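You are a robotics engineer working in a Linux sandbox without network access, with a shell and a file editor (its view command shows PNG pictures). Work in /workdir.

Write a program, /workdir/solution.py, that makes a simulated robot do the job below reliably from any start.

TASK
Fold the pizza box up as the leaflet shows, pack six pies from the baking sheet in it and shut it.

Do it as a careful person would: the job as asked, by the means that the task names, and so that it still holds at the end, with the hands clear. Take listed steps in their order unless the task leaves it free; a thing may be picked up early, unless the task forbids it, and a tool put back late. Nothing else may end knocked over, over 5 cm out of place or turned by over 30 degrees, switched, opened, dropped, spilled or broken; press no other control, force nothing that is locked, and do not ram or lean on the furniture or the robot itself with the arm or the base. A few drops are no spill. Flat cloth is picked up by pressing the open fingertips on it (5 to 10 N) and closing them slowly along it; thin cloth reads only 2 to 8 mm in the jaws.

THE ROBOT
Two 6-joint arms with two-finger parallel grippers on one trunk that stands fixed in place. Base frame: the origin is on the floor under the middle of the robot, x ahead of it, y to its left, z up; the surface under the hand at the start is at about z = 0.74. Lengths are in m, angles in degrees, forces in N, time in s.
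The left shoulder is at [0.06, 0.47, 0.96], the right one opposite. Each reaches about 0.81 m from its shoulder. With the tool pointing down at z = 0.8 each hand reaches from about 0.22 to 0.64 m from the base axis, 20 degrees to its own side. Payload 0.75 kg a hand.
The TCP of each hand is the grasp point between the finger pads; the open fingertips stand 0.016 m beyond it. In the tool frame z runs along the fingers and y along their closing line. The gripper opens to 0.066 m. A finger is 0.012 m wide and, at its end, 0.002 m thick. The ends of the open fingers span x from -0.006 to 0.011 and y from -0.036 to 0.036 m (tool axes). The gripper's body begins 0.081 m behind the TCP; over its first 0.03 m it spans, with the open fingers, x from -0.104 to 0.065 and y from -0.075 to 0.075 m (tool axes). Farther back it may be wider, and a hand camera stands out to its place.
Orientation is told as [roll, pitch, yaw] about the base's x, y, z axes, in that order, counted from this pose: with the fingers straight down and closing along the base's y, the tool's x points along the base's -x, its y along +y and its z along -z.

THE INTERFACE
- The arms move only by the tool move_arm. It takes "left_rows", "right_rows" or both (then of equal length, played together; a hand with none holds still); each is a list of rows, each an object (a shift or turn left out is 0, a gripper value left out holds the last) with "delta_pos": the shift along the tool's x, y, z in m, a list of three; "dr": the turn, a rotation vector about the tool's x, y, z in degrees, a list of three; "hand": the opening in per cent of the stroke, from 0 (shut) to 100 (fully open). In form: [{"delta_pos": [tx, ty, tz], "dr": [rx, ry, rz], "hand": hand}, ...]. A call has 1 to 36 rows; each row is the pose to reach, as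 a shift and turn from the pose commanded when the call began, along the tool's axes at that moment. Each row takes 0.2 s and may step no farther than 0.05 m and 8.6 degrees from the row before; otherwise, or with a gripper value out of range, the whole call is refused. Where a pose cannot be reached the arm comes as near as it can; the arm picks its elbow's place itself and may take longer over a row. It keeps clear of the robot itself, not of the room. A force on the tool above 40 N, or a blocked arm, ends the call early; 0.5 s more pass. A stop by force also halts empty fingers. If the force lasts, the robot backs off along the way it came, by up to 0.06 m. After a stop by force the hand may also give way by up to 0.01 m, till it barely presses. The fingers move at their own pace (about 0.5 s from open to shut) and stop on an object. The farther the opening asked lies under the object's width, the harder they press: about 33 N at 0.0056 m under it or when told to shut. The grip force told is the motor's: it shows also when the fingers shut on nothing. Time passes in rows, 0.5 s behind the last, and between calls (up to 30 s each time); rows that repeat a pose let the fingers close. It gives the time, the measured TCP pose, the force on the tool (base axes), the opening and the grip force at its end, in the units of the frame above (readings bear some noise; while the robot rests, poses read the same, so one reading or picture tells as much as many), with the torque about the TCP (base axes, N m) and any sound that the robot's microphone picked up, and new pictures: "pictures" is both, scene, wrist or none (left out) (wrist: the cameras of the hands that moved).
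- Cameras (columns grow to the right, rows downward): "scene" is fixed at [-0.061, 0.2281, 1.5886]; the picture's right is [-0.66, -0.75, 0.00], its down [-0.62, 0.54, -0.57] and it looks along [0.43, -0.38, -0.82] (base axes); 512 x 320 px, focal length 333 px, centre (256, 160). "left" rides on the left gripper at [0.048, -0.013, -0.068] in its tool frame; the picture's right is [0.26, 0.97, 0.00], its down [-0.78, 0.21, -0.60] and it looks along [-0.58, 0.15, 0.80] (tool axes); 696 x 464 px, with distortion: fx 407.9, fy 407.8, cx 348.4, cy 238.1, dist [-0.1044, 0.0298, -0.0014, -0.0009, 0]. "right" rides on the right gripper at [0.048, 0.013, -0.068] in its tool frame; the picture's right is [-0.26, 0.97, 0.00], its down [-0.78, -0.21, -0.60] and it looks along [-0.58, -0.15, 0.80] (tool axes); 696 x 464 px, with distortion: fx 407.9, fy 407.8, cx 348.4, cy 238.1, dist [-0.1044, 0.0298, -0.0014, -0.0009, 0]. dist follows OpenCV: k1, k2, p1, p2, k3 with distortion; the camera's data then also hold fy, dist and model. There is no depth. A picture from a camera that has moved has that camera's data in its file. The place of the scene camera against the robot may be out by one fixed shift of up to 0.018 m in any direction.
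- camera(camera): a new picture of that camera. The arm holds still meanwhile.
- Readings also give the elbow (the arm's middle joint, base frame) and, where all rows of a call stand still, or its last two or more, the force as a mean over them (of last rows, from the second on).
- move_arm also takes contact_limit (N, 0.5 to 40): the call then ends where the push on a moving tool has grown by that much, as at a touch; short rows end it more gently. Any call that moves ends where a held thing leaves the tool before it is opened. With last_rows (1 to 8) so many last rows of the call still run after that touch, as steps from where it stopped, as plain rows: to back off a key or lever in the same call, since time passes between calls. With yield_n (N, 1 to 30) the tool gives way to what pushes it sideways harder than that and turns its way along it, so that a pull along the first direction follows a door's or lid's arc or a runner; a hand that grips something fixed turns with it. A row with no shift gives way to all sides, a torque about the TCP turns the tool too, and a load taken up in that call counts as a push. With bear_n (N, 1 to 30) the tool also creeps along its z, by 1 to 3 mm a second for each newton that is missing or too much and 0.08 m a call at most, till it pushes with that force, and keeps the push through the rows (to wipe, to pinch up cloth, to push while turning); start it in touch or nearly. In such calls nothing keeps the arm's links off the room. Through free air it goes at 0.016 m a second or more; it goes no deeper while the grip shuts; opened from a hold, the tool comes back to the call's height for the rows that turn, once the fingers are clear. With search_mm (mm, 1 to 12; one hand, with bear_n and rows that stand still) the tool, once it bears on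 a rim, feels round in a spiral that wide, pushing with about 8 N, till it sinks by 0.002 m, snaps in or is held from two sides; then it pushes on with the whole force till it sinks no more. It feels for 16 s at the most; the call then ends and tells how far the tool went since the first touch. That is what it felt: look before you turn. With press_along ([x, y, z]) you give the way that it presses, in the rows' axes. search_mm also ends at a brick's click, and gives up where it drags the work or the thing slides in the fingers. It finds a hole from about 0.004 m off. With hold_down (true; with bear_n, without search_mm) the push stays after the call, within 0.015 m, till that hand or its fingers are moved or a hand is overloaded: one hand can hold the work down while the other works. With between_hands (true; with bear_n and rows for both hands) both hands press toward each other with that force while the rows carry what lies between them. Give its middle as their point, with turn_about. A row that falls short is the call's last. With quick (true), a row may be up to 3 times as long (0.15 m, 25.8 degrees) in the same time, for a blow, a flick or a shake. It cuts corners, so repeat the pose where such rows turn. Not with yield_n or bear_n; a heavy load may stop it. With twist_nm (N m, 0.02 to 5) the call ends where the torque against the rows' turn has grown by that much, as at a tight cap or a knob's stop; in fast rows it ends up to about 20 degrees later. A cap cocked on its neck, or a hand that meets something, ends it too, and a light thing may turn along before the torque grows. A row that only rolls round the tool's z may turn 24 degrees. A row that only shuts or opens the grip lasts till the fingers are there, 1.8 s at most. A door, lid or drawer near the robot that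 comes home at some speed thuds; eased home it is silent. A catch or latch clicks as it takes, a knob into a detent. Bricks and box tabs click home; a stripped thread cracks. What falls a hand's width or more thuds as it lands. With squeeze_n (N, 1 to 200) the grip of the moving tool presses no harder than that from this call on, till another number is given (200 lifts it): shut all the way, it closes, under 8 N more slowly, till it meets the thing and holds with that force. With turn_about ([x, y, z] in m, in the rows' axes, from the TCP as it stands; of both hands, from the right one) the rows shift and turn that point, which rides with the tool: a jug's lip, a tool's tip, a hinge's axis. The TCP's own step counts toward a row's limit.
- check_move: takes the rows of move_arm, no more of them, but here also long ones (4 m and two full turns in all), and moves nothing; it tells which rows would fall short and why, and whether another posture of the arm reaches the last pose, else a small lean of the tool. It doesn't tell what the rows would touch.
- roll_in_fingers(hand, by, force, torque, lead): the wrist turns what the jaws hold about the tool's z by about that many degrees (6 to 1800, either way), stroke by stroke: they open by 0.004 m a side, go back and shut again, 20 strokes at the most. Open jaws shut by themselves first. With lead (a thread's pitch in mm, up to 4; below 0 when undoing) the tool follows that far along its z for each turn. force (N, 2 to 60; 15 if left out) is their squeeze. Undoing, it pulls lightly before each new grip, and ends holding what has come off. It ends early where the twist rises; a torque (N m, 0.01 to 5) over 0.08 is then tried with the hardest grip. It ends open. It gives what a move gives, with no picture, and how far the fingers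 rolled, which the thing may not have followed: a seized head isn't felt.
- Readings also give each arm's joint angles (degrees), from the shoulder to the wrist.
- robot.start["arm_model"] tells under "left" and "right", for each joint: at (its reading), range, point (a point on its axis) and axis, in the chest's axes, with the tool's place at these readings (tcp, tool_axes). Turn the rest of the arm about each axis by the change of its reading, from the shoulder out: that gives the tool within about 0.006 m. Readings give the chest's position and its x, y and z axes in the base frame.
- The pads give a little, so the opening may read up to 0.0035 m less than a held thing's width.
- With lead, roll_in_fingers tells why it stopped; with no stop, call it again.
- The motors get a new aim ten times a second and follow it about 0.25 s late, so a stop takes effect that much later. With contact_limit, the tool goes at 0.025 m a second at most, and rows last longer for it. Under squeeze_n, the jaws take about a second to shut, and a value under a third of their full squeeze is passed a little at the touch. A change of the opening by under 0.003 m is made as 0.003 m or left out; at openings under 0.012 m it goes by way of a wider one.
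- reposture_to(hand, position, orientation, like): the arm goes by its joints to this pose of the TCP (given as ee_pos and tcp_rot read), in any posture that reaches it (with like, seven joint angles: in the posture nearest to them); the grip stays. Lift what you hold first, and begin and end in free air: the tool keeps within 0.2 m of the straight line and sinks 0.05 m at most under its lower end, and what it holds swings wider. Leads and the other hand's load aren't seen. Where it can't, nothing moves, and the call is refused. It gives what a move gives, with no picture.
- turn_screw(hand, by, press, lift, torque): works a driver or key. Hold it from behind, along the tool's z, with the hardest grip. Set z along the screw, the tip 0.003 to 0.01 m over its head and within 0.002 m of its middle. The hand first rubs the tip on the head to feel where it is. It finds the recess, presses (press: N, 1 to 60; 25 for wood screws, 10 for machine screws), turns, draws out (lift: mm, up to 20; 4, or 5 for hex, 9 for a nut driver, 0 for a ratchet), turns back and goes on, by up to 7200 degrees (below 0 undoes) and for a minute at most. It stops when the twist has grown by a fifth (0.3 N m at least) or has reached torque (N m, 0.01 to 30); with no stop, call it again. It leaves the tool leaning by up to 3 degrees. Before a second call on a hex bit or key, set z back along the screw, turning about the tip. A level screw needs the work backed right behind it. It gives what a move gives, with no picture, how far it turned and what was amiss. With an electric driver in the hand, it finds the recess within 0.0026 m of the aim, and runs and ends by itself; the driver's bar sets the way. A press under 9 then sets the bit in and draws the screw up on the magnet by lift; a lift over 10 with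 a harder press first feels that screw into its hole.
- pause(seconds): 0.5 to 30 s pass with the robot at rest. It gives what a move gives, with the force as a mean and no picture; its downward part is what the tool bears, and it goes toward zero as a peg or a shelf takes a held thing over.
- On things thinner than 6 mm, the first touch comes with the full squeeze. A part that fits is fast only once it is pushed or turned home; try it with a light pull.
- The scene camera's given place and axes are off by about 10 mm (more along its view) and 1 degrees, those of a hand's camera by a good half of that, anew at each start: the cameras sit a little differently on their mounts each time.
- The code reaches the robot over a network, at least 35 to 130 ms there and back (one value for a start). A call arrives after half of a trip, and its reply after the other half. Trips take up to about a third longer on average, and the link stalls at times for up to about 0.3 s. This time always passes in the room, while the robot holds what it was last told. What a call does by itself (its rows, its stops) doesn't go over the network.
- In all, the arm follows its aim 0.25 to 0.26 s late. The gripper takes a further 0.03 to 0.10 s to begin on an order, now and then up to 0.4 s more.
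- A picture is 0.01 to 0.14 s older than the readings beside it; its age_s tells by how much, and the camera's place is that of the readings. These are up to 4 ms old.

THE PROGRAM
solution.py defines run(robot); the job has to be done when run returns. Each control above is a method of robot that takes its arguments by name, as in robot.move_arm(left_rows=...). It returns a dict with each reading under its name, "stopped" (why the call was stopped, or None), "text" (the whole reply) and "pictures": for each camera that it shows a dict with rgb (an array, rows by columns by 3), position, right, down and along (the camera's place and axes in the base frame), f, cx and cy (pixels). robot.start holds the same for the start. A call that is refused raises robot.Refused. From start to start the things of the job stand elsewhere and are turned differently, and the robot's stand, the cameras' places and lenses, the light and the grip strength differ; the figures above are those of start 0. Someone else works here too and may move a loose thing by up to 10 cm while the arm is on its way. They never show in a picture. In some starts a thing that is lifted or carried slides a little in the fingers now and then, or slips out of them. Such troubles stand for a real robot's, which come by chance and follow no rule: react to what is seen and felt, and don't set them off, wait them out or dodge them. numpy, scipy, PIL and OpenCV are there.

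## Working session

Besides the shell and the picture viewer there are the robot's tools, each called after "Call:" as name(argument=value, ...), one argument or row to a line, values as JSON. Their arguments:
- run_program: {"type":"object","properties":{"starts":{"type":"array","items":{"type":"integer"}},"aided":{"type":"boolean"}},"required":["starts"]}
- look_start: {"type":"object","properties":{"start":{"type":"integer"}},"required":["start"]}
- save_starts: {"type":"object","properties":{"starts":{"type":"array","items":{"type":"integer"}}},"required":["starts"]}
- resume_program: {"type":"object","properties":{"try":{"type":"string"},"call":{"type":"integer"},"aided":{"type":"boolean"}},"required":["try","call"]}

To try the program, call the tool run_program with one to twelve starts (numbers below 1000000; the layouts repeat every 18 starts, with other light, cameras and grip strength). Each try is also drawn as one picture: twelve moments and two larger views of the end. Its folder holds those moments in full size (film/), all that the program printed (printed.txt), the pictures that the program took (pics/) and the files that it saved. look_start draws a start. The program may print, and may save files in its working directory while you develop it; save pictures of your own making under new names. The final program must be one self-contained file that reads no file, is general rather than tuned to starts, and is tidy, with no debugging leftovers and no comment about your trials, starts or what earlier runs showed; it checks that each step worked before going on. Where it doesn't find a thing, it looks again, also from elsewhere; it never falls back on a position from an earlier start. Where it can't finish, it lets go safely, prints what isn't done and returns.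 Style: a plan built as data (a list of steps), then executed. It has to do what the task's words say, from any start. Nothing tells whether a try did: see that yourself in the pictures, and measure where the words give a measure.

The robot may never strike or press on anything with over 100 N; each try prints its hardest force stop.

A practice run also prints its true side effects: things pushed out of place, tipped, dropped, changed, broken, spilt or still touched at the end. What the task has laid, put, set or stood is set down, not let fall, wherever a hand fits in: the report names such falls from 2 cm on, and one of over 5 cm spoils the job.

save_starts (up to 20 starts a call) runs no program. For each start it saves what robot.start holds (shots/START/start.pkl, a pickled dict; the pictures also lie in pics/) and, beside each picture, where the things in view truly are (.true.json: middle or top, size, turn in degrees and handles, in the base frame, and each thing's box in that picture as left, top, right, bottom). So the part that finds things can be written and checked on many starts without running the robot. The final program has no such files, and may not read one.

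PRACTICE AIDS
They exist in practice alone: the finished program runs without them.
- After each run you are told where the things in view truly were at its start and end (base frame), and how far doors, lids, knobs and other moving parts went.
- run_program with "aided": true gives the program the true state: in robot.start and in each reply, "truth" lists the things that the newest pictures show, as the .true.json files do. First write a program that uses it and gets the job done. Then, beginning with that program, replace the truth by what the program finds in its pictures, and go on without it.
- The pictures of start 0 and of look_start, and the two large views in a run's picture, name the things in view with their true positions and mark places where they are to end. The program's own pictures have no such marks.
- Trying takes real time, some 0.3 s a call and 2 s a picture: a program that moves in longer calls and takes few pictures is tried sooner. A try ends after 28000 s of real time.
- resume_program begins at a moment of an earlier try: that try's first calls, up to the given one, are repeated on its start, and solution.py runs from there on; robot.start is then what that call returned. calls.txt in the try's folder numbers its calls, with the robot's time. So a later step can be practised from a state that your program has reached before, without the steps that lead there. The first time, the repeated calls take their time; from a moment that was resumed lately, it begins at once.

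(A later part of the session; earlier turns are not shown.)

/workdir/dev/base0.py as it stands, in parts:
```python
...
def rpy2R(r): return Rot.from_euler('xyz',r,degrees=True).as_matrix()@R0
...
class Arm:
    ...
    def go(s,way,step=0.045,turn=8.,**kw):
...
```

```bash
cd /workdir; ls -R runs/002_start0; head -c 2500 runs/002_start0/printed.txt; cat runs/002_start0/calls.txt | cut -c1-300
```

```text
runs/002_start0:
calls.txt
film
film.png
log.pkl
pics
printed.txt
solution.py

runs/002_start0/film:
00_0s.png
01_0s.png
02_5s.png
03_5s.png
04_5s.png
05_5s.png
06_12s.png
07_12s.png
08_12s.png
09_12s.png
10_16s.png
11_16s.png

runs/002_start0/pics:
000_left.json
000_left.png
000_right.json
000_right.png
000_scene.json
000_scene.png
001_right.json
001_right.png
002_right.json
002_right.png
003_right.json
003_right.png
004_right.json
004_right.png
006_right.json
006_right.png
007_right.json
007_right.png
008_right.json
008_right.png
009_right.json
009_right.png
011_right.json
011_right.png
012_right.json
012_right.png
/workdir/runs/002_start0 ['.link', 'solution.py', 'printed.txt', 'pics']
['Refused', 'start']
(0.52, -0.2, 1.0) (0, -25, 0)
t: 1.6
left_ee_pos: [0.3211, 0.1469, 1.0503]
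left_tcp_rot: [0.6, 0.5, -0.2]
left_force: [-1.9, 2.3, -1.7]
left_moment: [-0.17, -0.01, 0.01]
left_gripper_width: 0.0659
left_grip_force: 0.0
left_joint angles: [51.0, 11.6, 0.0, 76.9, 0.1, 92.4, 50.8]
left_elbow: [0.1339, 0.3782, 1.2421]
right_ee_pos: [0.5165, -0.2013, 1.0005]
right_tcp_rot: [0.1, -24.2, -0.3]
right_force: [-5.8, -3.4, -2.3]
right_moment: [-0.01, 0.12, -0.02]
right_gripper_width: 0.0659
right_grip_force: 0.1
right_joint angles: [35.7, 21.0, 0.0, 75.9, -15.4, 63.9, 40.3]
right_elbow: [0.1931, -0.3749, 1.219]
right joints allow a turn about the tool's z of: [130.0, -210.0]
chest position: [0.0001, 0.0, 0.9599]
chest axes: [[1.0, 0.0, 0.0], [0.0, 1.0, 0.0], [0.0, 0.0, 1.0]]
(0.56, -0.15, 1.0) (0, -25, 0)
t: 2.6
left_ee_pos: [0.3211, 0.1468, 1.0503]
left_tcp_rot: [0.6, 0.5, -0.2]
left_force: [-1.3, 2.1, -0.5]
left_moment: [-0.13, -0.06, 0.01]
left_gripper_width: 0.0659
left_grip_force: 0.0
left_joint angles: [51.0, 11.6, 0.0, 76.9, 0.0, 92.4, 50.8]
left_elbow: [0.1339, 0.3782, 1.2421]
right_ee_pos: [0.5594, -0.1514, 1.0005]
right_tcp_rot: [0.1, -24.8, 0.0]
right_force: [-7.4, -5.6, -2.6]
right_moment: [0.01, -0.13, 0.03]
right_gripper_width: 0.0659
right_grip_force: 0.1
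right_joint angles: [37.4, 35.8, 0.0, 51.6, -15.3, 73.0, 39.3]
right_elbow: [0.238, -0.334, 1.168]
right joints allow a turn about the tool's z of: [130.0, -210.0]
chest position: [0.0001, 0.0, 0.9599]
chest axes: [[1.0, 0.0, 0.0], [0.0, 1.0, 0.0], [0.0, 0.0, 1.0]]
(0.56, -0.27, 1.0) (0, -25, 0)
t: 3.8
left_ee_pos: [0.3211, 0.1468, 1.0503]
left_tcp_rot: [0.6, 0.5, -0.2]
left_force: [-0.4, -0.2, -0.7]
left_moment: [-0.09, 0.01, -0.02]
left_gripper_width: 0.0659
left_grip_force: 0.1
left_joint angles: [51.1, 11.6, 0.0, 76.9, 0.0, 92.4, 50.8]
left_elbow: [0.1339, 0.3782, 1.2421]
right_ee_pos: [0.5642, -0.2711, 0.992]
right_tcp_rot: [-0.3, -23.7, -0.2]
right_force: [8.3, 5.0, 0.3]
right_moment: [-0.1, 0.13, -0.05]
right_gripper_width: 0.0659
right_grip_force: 0.1
right_joint angles: [25.3, 22.9, 0.0, 74.4, -11.6, 61.8, 29.1]
right_elbow: [0.2151, -0.3971, 1.2131]
right joints allow a turn about the tool's z of: [140.0, -200.0]
chest position: [0.0001, 0.0, 0.9599]
chest axes: [[1.0, 0.0, 0.0], [0.0, 1.0, 0.0], [0.0, 0.0, 1.0]]
(0.56, -0.15, 0.93) (0, -25, 0)
t: 5.2
left_ee_pos: [0.3211, 0.1469, 1.0503]
left_tcp_ro1 1.6 s move_arm
2 2.6 s move_arm
3 3.8 s move_arm
4 5.2 s move_arm
5 6.3 s move_arm
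6 8.3 s move_arm
7 9.9 s move_arm
8 12.3 s move_arm
9 14.1 s move_arm
10 15.6 s move_arm
```

View /workdir/runs/002_start0/film.png

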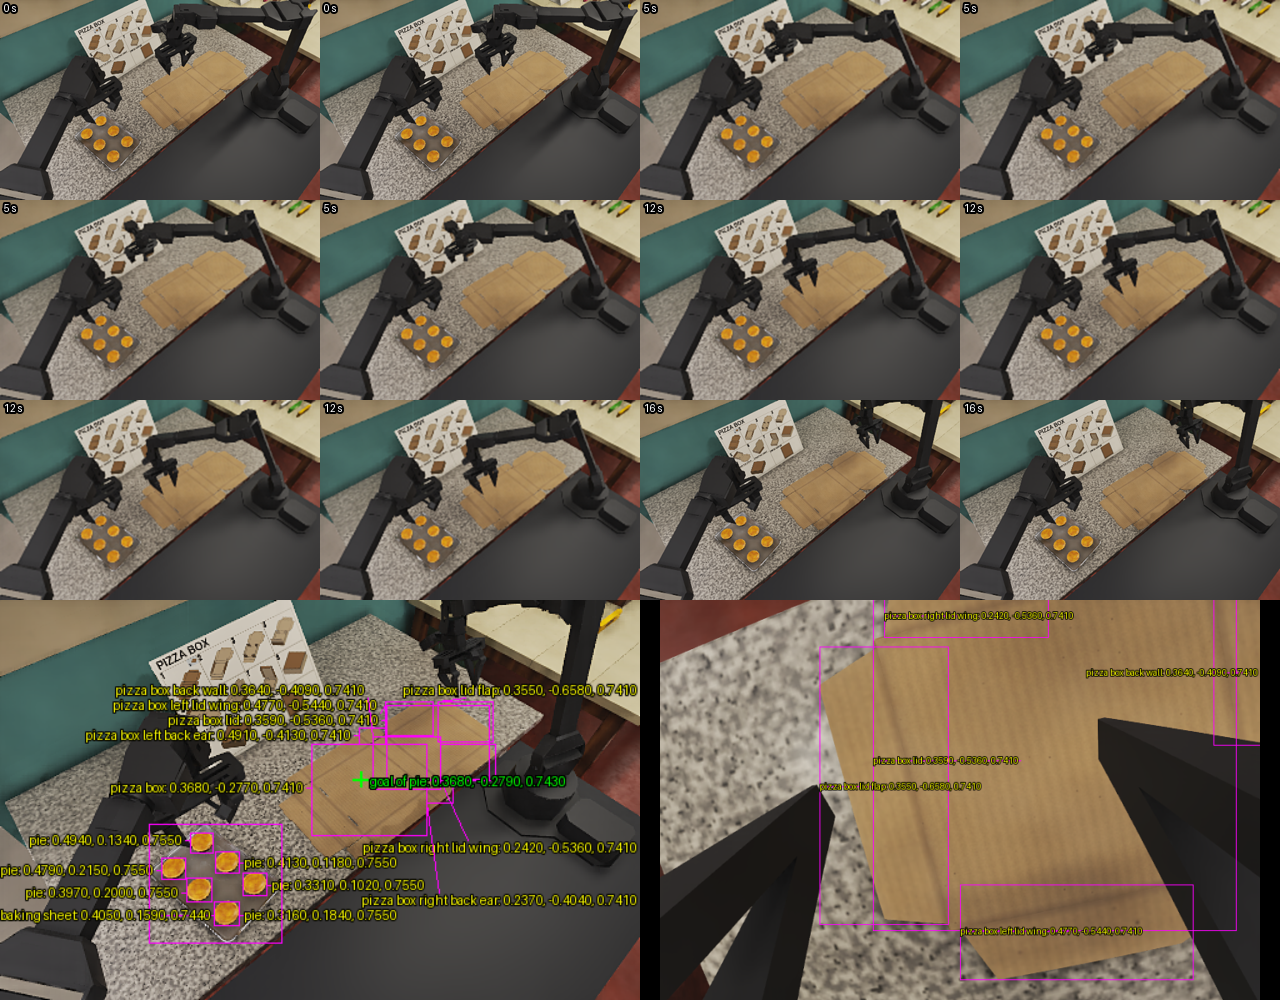

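```bash
cd /workdir; python3 -c "
from PIL import Image
d='runs/002_start0/pics/'
fs=['001','002','003','004']
M=Image.new('RGB',(696*2,464*2))
for j,f in enumerate(fs): M.paste(Image.open(d+f+'_right.png').rotate(180),((j%2)*696,(j//2)*464))
M.save('pics/a.png')
fs=['006','007','008','009','011','012']
M=Image.new('RGB',(696*2,464*3))
for j,f in enumerate(fs): M.paste(Image.open(d+f+'_right.png').rotate(180),((j%2)*696,(j//2)*464))
M.save('pics/b.png')
"
```

```text
(no output)
```

View /workdir/pics/a.png

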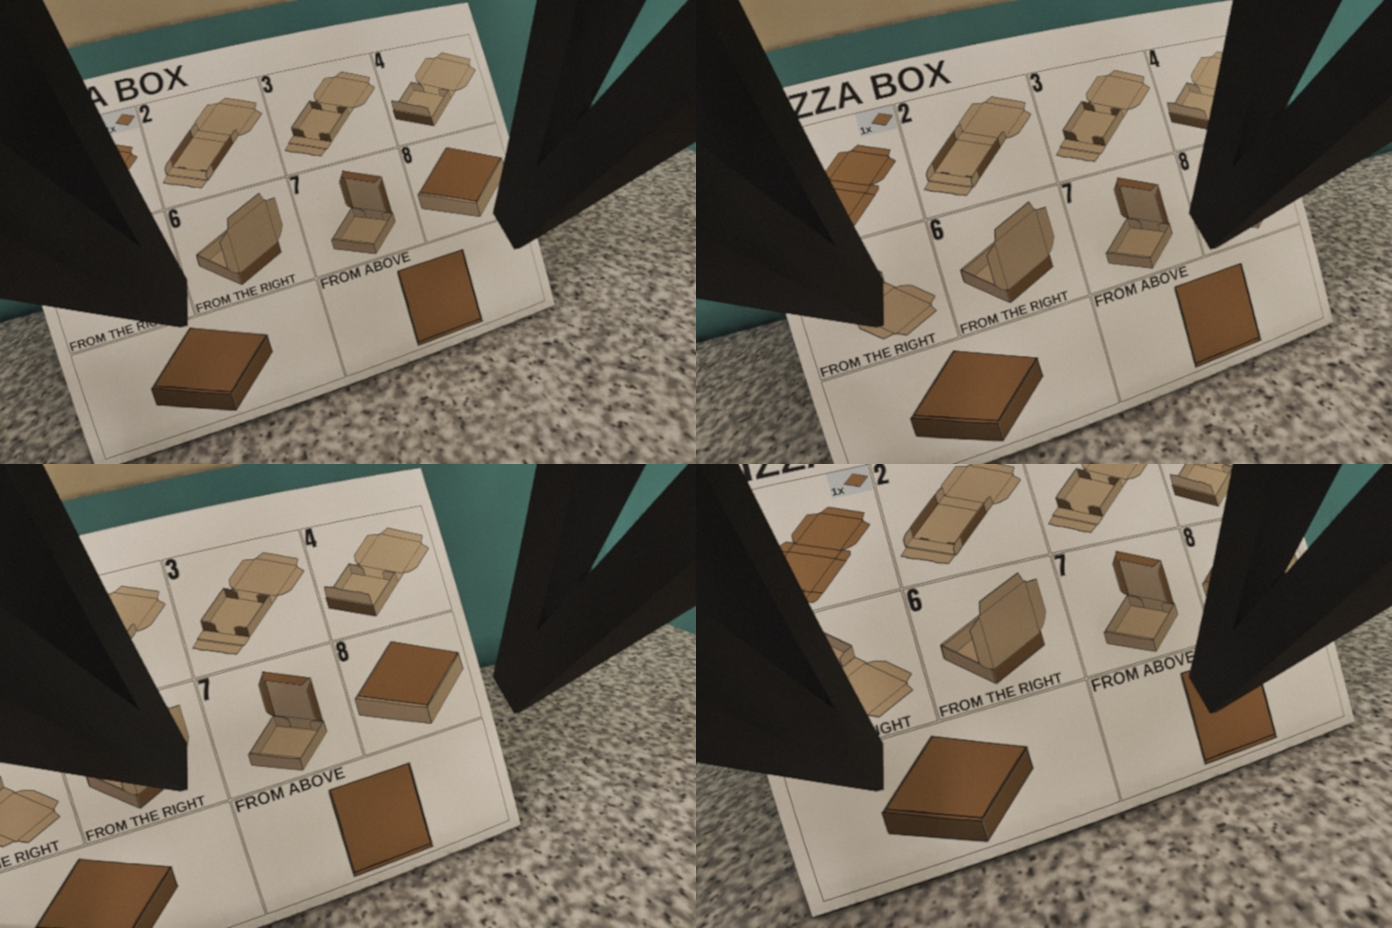

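View /workdir/pics/b.png

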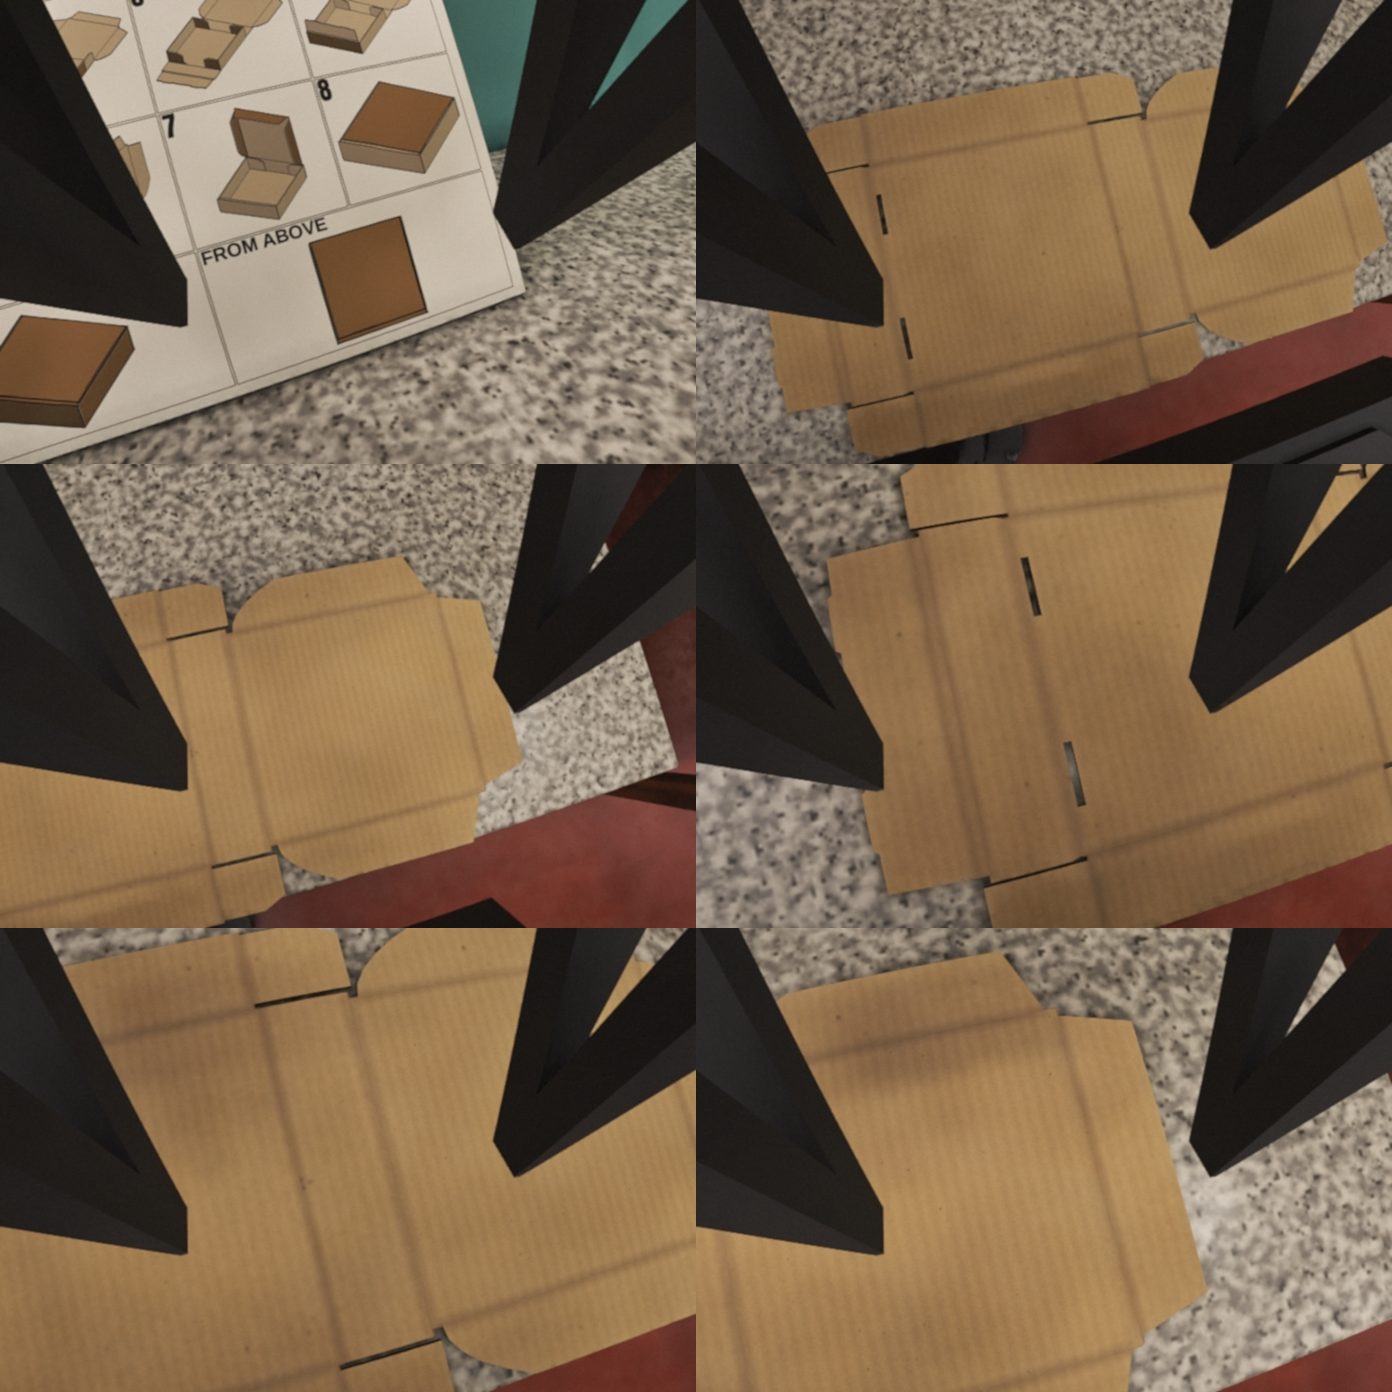

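```bash
cd /workdir; cat > dev/geo.py <<'EOF'
import json,pickle,numpy as np,collections
from scipy.optimize import least_squares
D=[]
for i in range(18):
    T={}
    for c in ['scene','left','right']:
        for t in json.load(open(f'shots/{i}/pics/000_{c}.true.json'))['things']: T[t['name']]=t
    D.append(T)
L=pickle.load(open('runs/002_start0/log.pkl','rb'))
for o in L:
    for t in o['truth']: D[0][t['name']]=t
keys=[];obs=[]
for i,T in enumerate(D):
    for n,t in T.items():
        if not n.startswith('pizza') : continue
        for k in ('centre','pivot','handles','top'):
            if k in t:
                v=t[k][0] if k=='handles' else t[k]
                if (n,k) not in keys: keys.append((n,k))
                obs.append((i,keys.index((n,k)),v[:2]))
def res(x):
    P=x[:54].reshape(18,3);Q=x[54:].reshape(-1,2);r=[]
    for i,j,v in obs:
        c,s=np.cos(P[i,2]),np.sin(P[i,2])
        r+=[P[i,0]+c*Q[j,0]-s*Q[j,1]-v[0],P[i,1]+s*Q[j,0]+c*Q[j,1]-v[1]]
    j=keys.index(('pizza box','centre'));r+=list(Q[j]*10);r.append(10*Q[keys.index(('pizza box inner wall','pivot')),0])
    return np.array(r)
x0=np.r_[np.array([T['pizza box']['centre'][:2]+[np.radians((T['pizza box']['yaw'])%360-180)] for T in D]).ravel(),np.zeros(2*len(keys))]
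x=least_squares(res,x0).x
for k,q in sorted(zip(keys,x[54:].reshape(-1,2)),key=lambda a:a[0]): print(k,np.round(q*1000,1),sum(o[1]==keys.index(k) for o in obs))
P=x[:54].reshape(18,3);P[:,2]=np.degrees(P[:,2]);print(P.round(4).tolist())
np.save('dev/boxposes.npy',P)
EOF
python3 dev/geo.py
```

```text
('pizza box', 'centre') [-0. -0.] 18
('pizza box back wall', 'centre') [-1.00e-01 -1.32e+02] 7
('pizza box back wall', 'pivot') [   0.  -106.5] 7
('pizza box front wall', 'centre') [  0.  132.4] 18
('pizza box front wall', 'pivot') [-1.000e-01  1.067e+02] 18
('pizza box inner wall', 'centre') [1.000e-01 1.897e+02] 17
('pizza box inner wall', 'handles') [  0.  206.9] 17
('pizza box inner wall', 'pivot') [  0.  164.6] 17
('pizza box inside', 'top') [-0.1 -1.5] 18
('pizza box left back ear', 'centre') [ 127.  -131.6] 5
('pizza box left back ear', 'handles') [ 116.9 -153.7] 5
('pizza box left back ear', 'pivot') [ 127.3 -103.2] 5
('pizza box left front ear', 'centre') [127.1 132.6] 15
('pizza box left front ear', 'handles') [117.  155.2] 15
('pizza box left front ear', 'pivot') [127.7 103.3] 15
('pizza box left lid wing', 'centre') [ 117.6 -263.2] 1
('pizza box left lid wing', 'handles') [ 131.9 -274.8] 1
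('pizza box left lid wing', 'pivot') [  96.4 -258.9] 1
('pizza box left side', 'centre') [127.1   0. ] 13
('pizza box left side', 'pivot') [101.5   0. ] 13
('pizza box lid', 'centre') [  -0.6 -259.2] 1
('pizza box lid', 'pivot') [-1.000e-01 -1.571e+02] 1
('pizza box lid flap', 'centre') [  -0.6 -381.3] 1
('pizza box lid flap', 'handles') [-1.000e-01 -3.952e+02] 1
('pizza box lid flap', 'pivot') [-3.000e-01 -3.602e+02] 1
('pizza box right back ear', 'centre') [-127.1 -131.6] 6
('pizza box right back ear', 'handles') [-122.9 -153.5] 6
('pizza box right back ear', 'pivot') [-128.  -103.2] 6
('pizza box right front ear', 'centre') [-127.   132.7] 13
('pizza box right front ear', 'handles') [-122.8  155.3] 13
('pizza box right front ear', 'pivot') [-127.7  103.4] 13
('pizza box right lid wing', 'centre') [-117.6 -263.1] 1
('pizza box right lid wing', 'handles') [-132.2 -274.6] 1
('pizza box right lid wing', 'pivot') [ -97.7 -259.4] 1
('pizza box right side', 'centre') [-127.2    0.2] 15
('pizza box right side', 'pivot') [-101.6    0.2] 15
('pizza box wall top', 'centre') [1.000e-01 1.614e+02] 18
('pizza box wall top', 'pivot') [  0.  157.7] 18
[[0.3683, -0.277, -1.9211], [0.3979, -0.3167, -13.6572], [0.4499, -0.3503, -13.1053], [0.3291, -0.2425, 8.3226], [0.3005, -0.274, -19.4551], [0.3929, -0.1093, 17.5018], [0.4123, -0.3136, -22.6992], [0.4674, -0.2817, -14.1388], [0.4304, -0.2946, -14.1964], [0.3028, -0.2936, 10.7569], [0.3138, -0.3864, -2.7882], [0.3846, -0.356, -26.8549], [0.4045, -0.2382, -20.1543], [0.3479, -0.3127, 1.8466], [0.2998, -0.2506, 19.348], [0.3927, -0.2403, 19.5931], [0.2875, -0.3038, 14.8984], [0.4287, -0.147, -8.2652]]
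```

```bash
cd /workdir; cat > dev/vis0.py <<'EOF'
import numpy as np, cv2, pickle
from scipy.spatial.transform import Rotation as Rot
def camT(p):
    T=np.eye(4); R=np.c_[p['right'],p['down'],p['along']]; U,_,V=np.linalg.svd(R); T[:3,:3]=U@V; T[:3,3]=p['position']; return T
def proj(p,T,X):
    X=np.asarray(X,float); c=(X-T[:3,3])@T[:3,:3]
    x,y=c[...,0]/c[...,2],c[...,1]/c[...,2]
    if 'dist' in p:
        k1,k2,p1,p2,k3=p['dist']; r=x*x+y*y; s=1+r*(k1+r*(k2+r*k3))
        x,y=x*s+2*p1*x*y+p2*(r+2*x*x), y*s+p1*(r+2*y*y)+2*p2*x*y
    return np.stack([p['f']*x+p['cx'],p.get('fy',p['f'])*y+p['cy']],-1)
def boxT(x,y,yaw,z=0.74):
    T=np.eye(4); T[:3,:3]=Rot.from_euler('z',yaw,degrees=True).as_matrix(); T[:3,3]=x,y,z; return T
def rect(p,T,x0,x1,y0,y1,s=0.0005,z=0.003):
    # rows: -x ; cols: -y
    X,Y=np.meshgrid(np.arange(x1,x0,-s),np.arange(y1,y0,-s),indexing='ij')
    uv=proj(p,T,np.stack([X,Y,0*X+z],-1)).astype(np.float32)
    return cv2.remap(p['rgb'],uv[...,0],uv[...,1],cv2.INTER_CUBIC)
EOF
python3 -c "
import sys; sys.path.insert(0,'dev')
from vis0 import *
L=pickle.load(open('runs/002_start0/log.pkl','rb'))
B=boxT(0.3683,-0.277,-1.92)
out=[]
for k in (5,6):
    p=L[k]['pictures']['right']
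    T=np.linalg.inv(B)@camT(p)
    im=rect(p,T,-0.2,0.2,-0.45,0.25,0.0007)
    f=lambda x,y:(int((0.25-y)/0.0007),int((0.2-x)/0.0007))
    for x in (-.1527,-.1016,.1016,.1527): cv2.line(im,f(x,.2),f(x,-.4),(0,0,255),1)
    for y in (.2147,.1577,.1066,-.1066,-.1573,-.3602,-.4024): cv2.line(im,f(.16,y),f(-.16,y),(0,0,255),1)
    out.append(im)
cv2.imwrite('pics/a.png',np.vstack(out)[...,::-1])
"
```

```text
(no output)
```

View /workdir/pics/a.png

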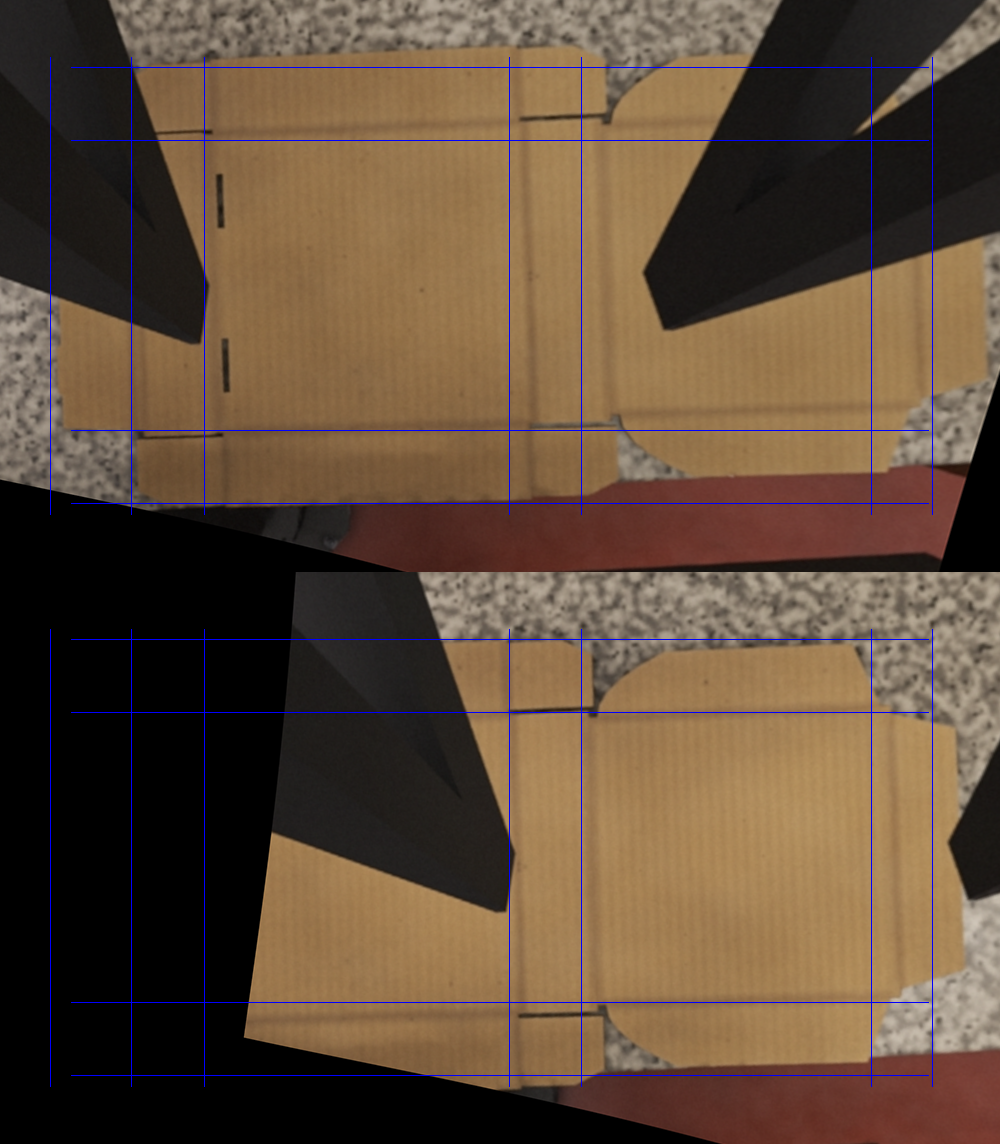

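```bash
cd /workdir; cat > dev/outl.py <<'EOF'
import sys; sys.path.insert(0,'dev')
from vis0 import *
from scipy.optimize import least_squares
from scipy.ndimage import map_coordinates, gaussian_filter1d
L=pickle.load(open('runs/002_start0/log.pkl','rb'))
B=boxT(0.3683,-0.277,-1.92)
segs=[((.1016,-.1),(.1016,.1)),((-.1016,-.1),(-.1016,.1)),((-.095,.1066),(.095,.1066)),((-.095,-.1066),(.095,-.1066)),((-.09,-.1573),(.09,-.1573)),((-.08,-.3602),(.08,-.3602)),((.097,-.17),(.097,-.34)),((-.097,-.17),(-.097,-.34)),((-.09,.1611),(.09,.1611))]
def upd(T,x):
    D=np.eye(4);D[:3,:3]=Rot.from_rotvec(x[:3]).as_matrix();D[:3,3]=x[3:];return D@T
def fit(p,T,ranges):
    g=p['rgb'][...,0].astype(float)
    for rg in ranges:
        P=[];N=[];Q=[]
        for a,b in segs:
            a,b=np.array(a),np.array(b);d=(b-a)/np.linalg.norm(b-a);n=np.array([-d[1],d[0]])
            for t in np.linspace(0.08,0.92,8):
                c=a+(b-a)*t; s=np.arange(-rg-0.008,rg+0.008,0.00025); w=np.linspace(-.008,.008,17)
                X=c+s[:,None,None]*n+w[None,:,None]*d; X=np.dstack([X,0*X[...,0]+0.003])
                uv=proj(p,T,X); v=map_coordinates(g,[uv[...,1],uv[...,0]],order=1,cval=0)
                if v.min()<75: continue
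                pr=v.mean(1); r=gaussian_filter1d(pr,7,order=2); r[:32]=-9; r[-32:]=-9; i=r.argmax()
                P.append(np.r_[c,0.003]);N.append(n);Q.append(np.r_[c+s[i]*n,0.003])
        P,N,Q=map(np.array,(P,N,Q)); rays=(Q-T[:3,3])@T[:3,:3]
        def res(x):
            U=upd(T,x);d=rays@U[:3,:3].T;X=U[:3,3]+d*((0.003-U[2,3])/d[:,2])[:,None]
            return np.r_[((X-P)[:,:2]*N).sum(1),x*0.001]
        r=least_squares(res,np.zeros(6),loss='cauchy',f_scale=rg/6);T=upd(T,r.x)
    print(len(P),np.median(abs(r.fun))*1000)
    return T
out=[]
for k in (5,6,7,8,9):
    p=L[k]['pictures']['right']
    T0=np.linalg.inv(B)@camT(p)
    T=fit(p,T0,[0.022,0.015,0.008,0.004,0.003])
    D=np.linalg.inv(T0)@T
    print(k,'dpos',(T[:3,3]-T0[:3,3]).round(4),'drot',Rot.from_matrix(T[:3,:3]@T0[:3,:3].T).as_rotvec(degrees=True).round(2))
    out.append(rect(p,T,-0.17,0.17,-0.42,0.23,0.0004))
    L[k]['T']=T
pickle.dump(L,open('dev/L0.pkl','wb'))
A=np.array(out).astype(float)
fing=[]
for k in (5,6,7,8,9):
    p=dict(L[k]['pictures']['right']); 
    m=np.max([L[j]['pictures']['right']['rgb'].max(2) for j in range(10)],0)>75
    m=cv2.erode(m.astype(np.uint8)*255,np.ones((9,9)))
    p['rgb']=m; fing.append((rect(p,L[k]['T'],-0.17,0.17,-0.42,0.23,0.0004)>250)*(1 if k<7 else 30))
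W=np.array(fing)[...,None]*1.0
im=((A*W).sum(0)/(W.sum(0)+1e-9)).astype(np.uint8)
cv2.imwrite('pics/blank.png',im[...,::-1])
EOF
python3 dev/outl.py
```

```text
49 0.5009187495084721
5 dpos [-0.0013  0.0419 -0.019 ] drot [-4.47  0.61 -0.67]
43 0.23487241430317218
6 dpos [-0.0061  0.0008 -0.0138] drot [ 1.32 -1.03 -1.71]
26 0.16232246596339928
7 dpos [-0.0166 -0.0009 -0.0157] drot [ 0.72 -2.34 -2.53]
31 0.037611218961036696
8 dpos [ 0.0025  0.0027 -0.0132] drot [ 0.77  1.02 -2.78]Traceback (most recent call last):
  File "/workdir/dev/outl.py", line 34, in <module>
    T=fit(p,T0,[0.022,0.015,0.008,0.004,0.003])
  File "/workdir/dev/outl.py", line 23, in fit
    P,N,Q=map(np.array,(P,N,Q)); rays=(Q-T[:3,3])@T[:3,:3]
                                       ~^~~~~~~~
ValueError: operands could not be broadcast together with shapes (0,) (3,) 
```

View /workdir/pics/blank.png

```text
The path /workdir/pics/blank.png does not exist. Please provide a valid path.
```

```bash
cd /workdir; python3 - <<'EOF'
s=open('dev/outl.py').read()
s=s.replace("if v.min()<75: continue","if map_coordinates(FM,[uv[...,1],uv[...,0]],order=0,cval=0).min()<1: continue")
s=s.replace("def fit(","FM=cv2.erode((np.max([o['pictures']['right']['rgb'].max(2) for o in L],0)>75).astype(np.uint8),np.ones((5,5)))\ndef fit(")
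s=s.replace("    T=fit(p,T0,[0.022,0.015,0.008,0.004,0.003])","""    D=np.eye(4); D[:3,:3]=Rot.from_rotvec([0.7,-0.5,-2.],degrees=True).as_matrix()
    T=T0.copy(); T[:3,:3]=D[:3,:3]@T0[:3,:3]; T[:3,3]+=[-0.005,0.003,-0.013]
    T=fit(p,T,[0.012,0.008,0.004,0.003]) if k<9 else T""")
s=s.replace("for k in (5,6,7,8,9)","for k in (5,6)")
s=s.replace("im=((A*W).sum(0)/(W.sum(0)+1e-9)).astype(np.uint8)","im=np.vstack(out)\nfor j in range(2):\n  for x in np.arange(-.15,.151,.05):\n    for y in np.arange(-.4,.21,.05): cv2.circle(im,(int(round((.23-y)/.0004)),int(round((.17-x)/.0004))+j*len(out[0])),2,(0,0,255),-1)")
open('dev/outl.py','w').write(s)
EOF
python3 dev/outl.py
```

```text
51 0.22816110287120217
5 dpos [-0.0113  0.0009 -0.0137] drot [ 1.22 -0.98 -1.91]
43 0.24626306875377701
6 dpos [-0.0056  0.0001 -0.0139] drot [ 1.41 -0.96 -1.74]
```

View /workdir/pics/blank.png

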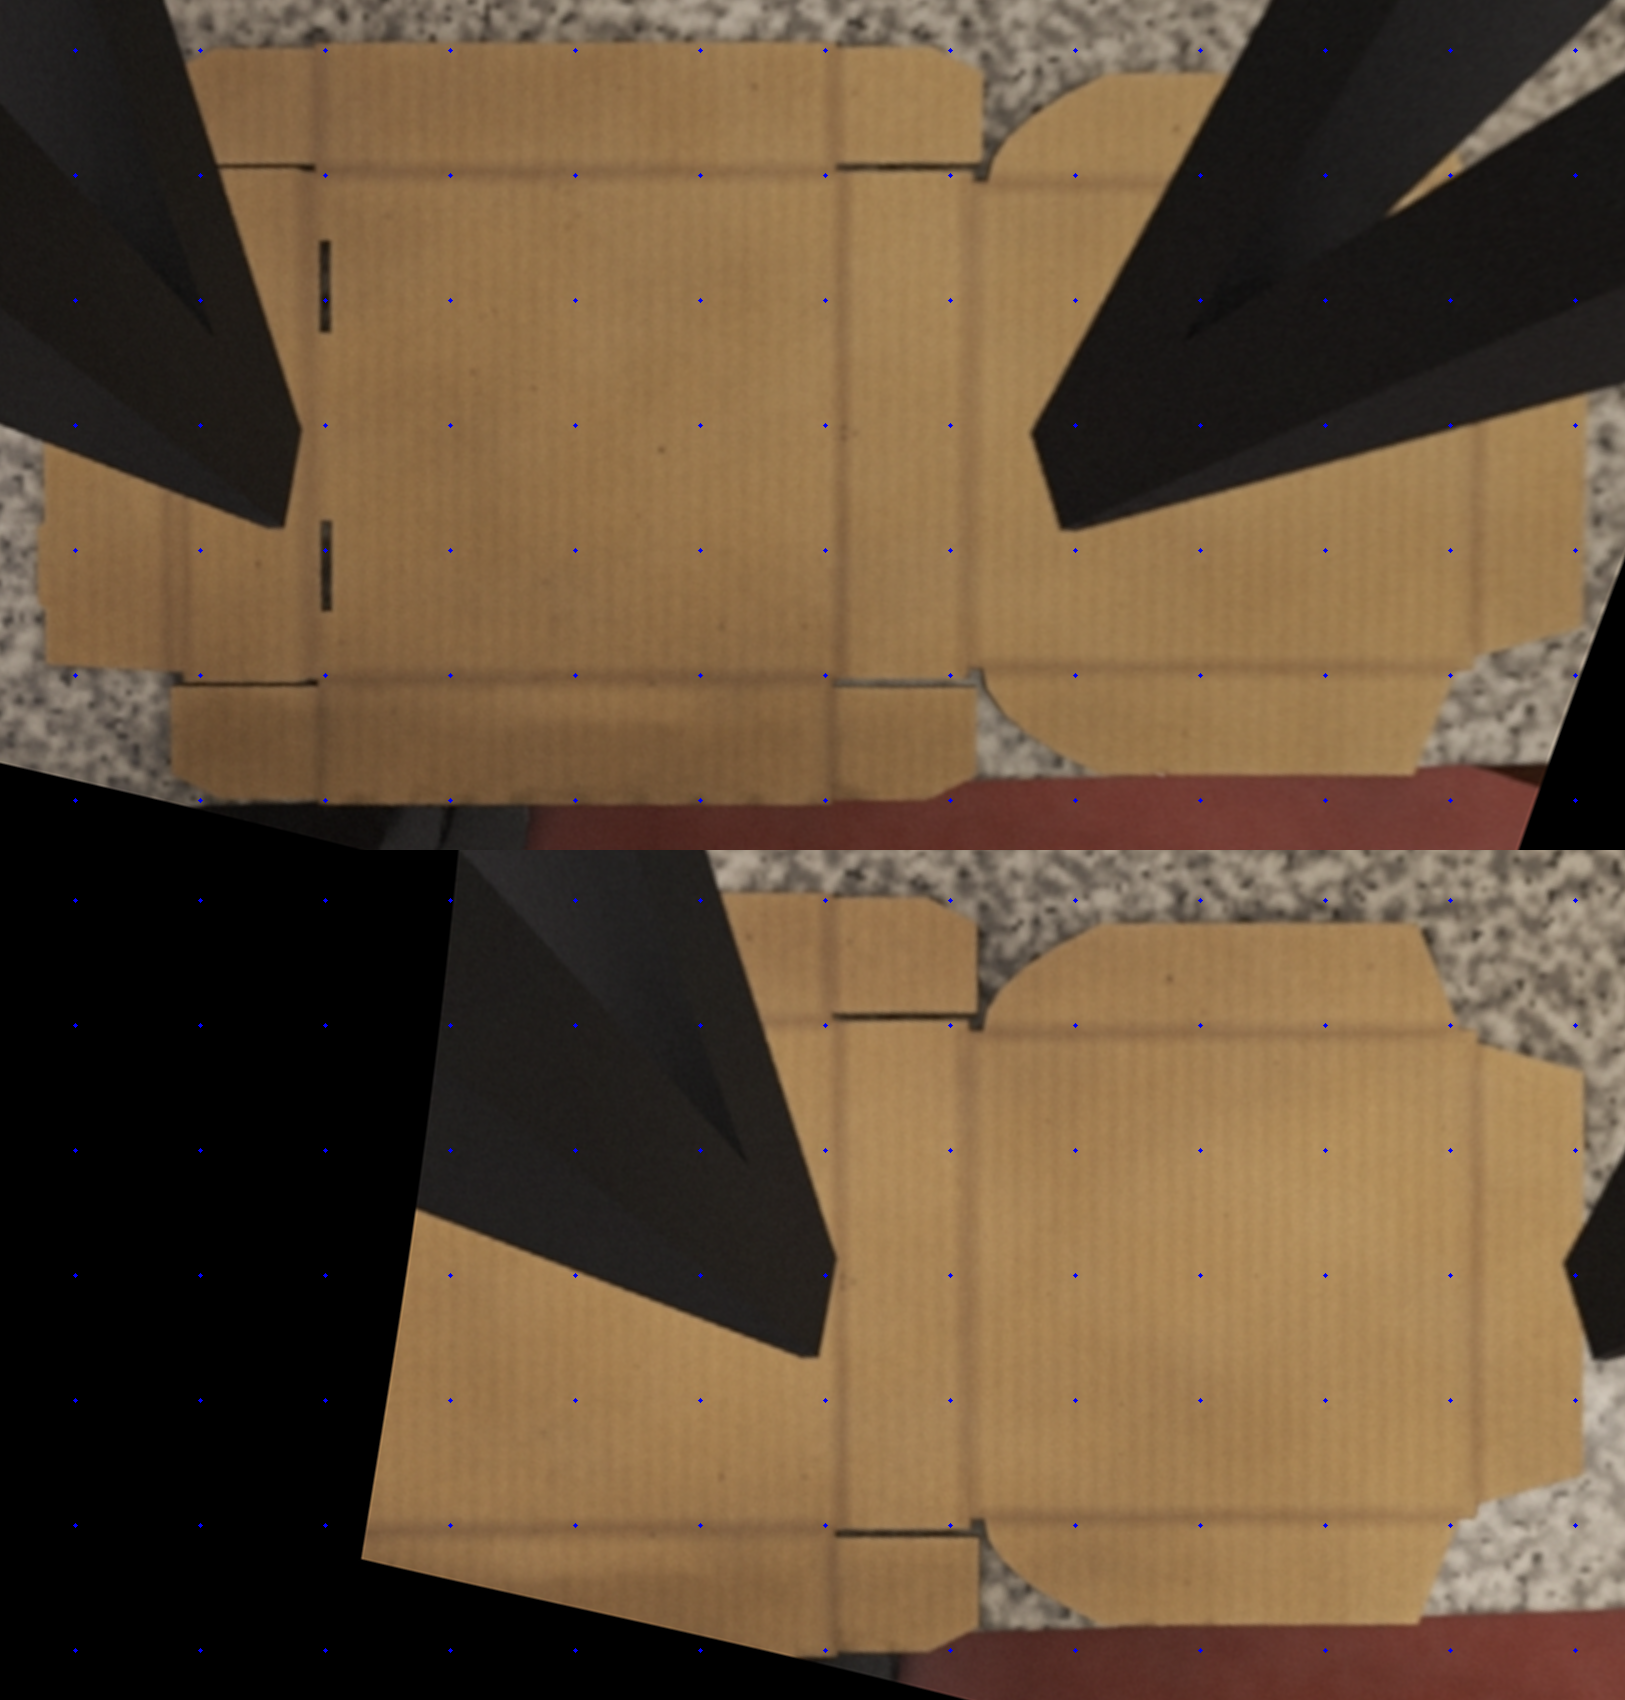

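```bash
cd /workdir
python3 -c "
from PIL import Image
M=Image.new('RGB',(348*5,232*4))
for j in range(18): M.paste(Image.open(f'shots/{j}/pics/000_right.png').rotate(180).resize((348,232)),((j%5)*348,(j//5)*232))
M.save('pics/a.png')
"
```

```text
(no output)
```

View /workdir/pics/a.png

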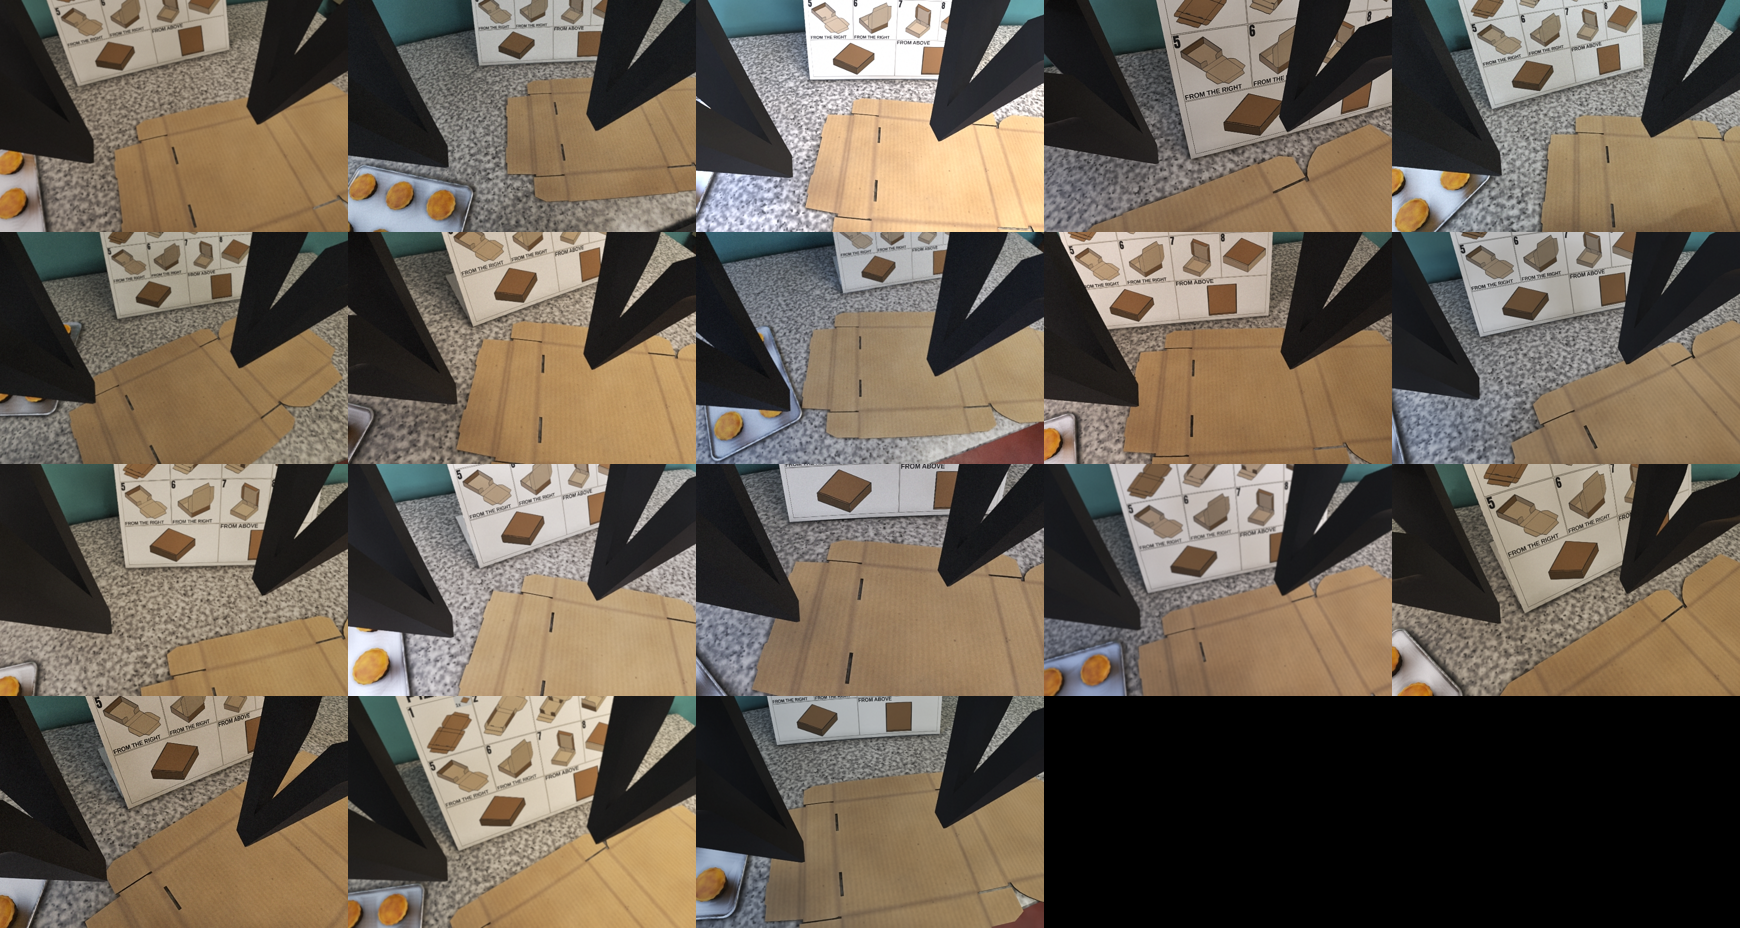

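```bash
cd /workdir; cat dev/base0.py > solution.py; cat >> solution.py <<'EOF'
def look_from(target,dist,rpy,pic):
    pass
def run(robot):
    A=Arm(robot,'right'); log=[robot.start]
    st=robot.start
    b=[t for t in st['truth'] if t['name']=='pizza box'][0]
    c=np.array(b['centre']); 
    rng=np.random.default_rng(1)
    pic=st['pictures']['right']
    cam=A.R.T@(pic['position']-A.p); al=A.R.T@pic['along']
    poses=[]
    for yaw in (0,0,0,45,45,90,90,90,130,130,45,0,-45,-45,-90,-90,-90,-130,-45,0,0,0):
        for _ in range(1000):
            tilt=rng.uniform(-10,35); roll=rng.uniform(-20,20)
            R=Rot.from_euler('z',yaw,degrees=True).as_matrix()@rpy2R((roll,tilt,0))
            tgt=c+[rng.uniform(-.08,.08),rng.uniform(-.2,.12),0]
            d=rng.uniform(.2,.36)
            p=tgt-R@al*d-R@cam
            w=p-R[:,2]*.2
            if .85<p[2]<1.02 and .3<p[0]<.47 and w[0]>.25 and w[0]<.5 and .25<np.linalg.norm(w-[.06,-.47,.96])<.55: break
        poses.append((p,R))
    for p,R in poses:
        o=A.go([(p,R,None)],pictures='wrist'); o['cmd']=(p,R); log.append(o)
    for h in (75,50,25,0):
        o=A.go([(p,R,h)],pictures='wrist'); o['cmd']=(p,R); log.append(o)
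    pickle.dump(log,open('log.pkl','wb'))
EOF
```

```text
(no output)
```

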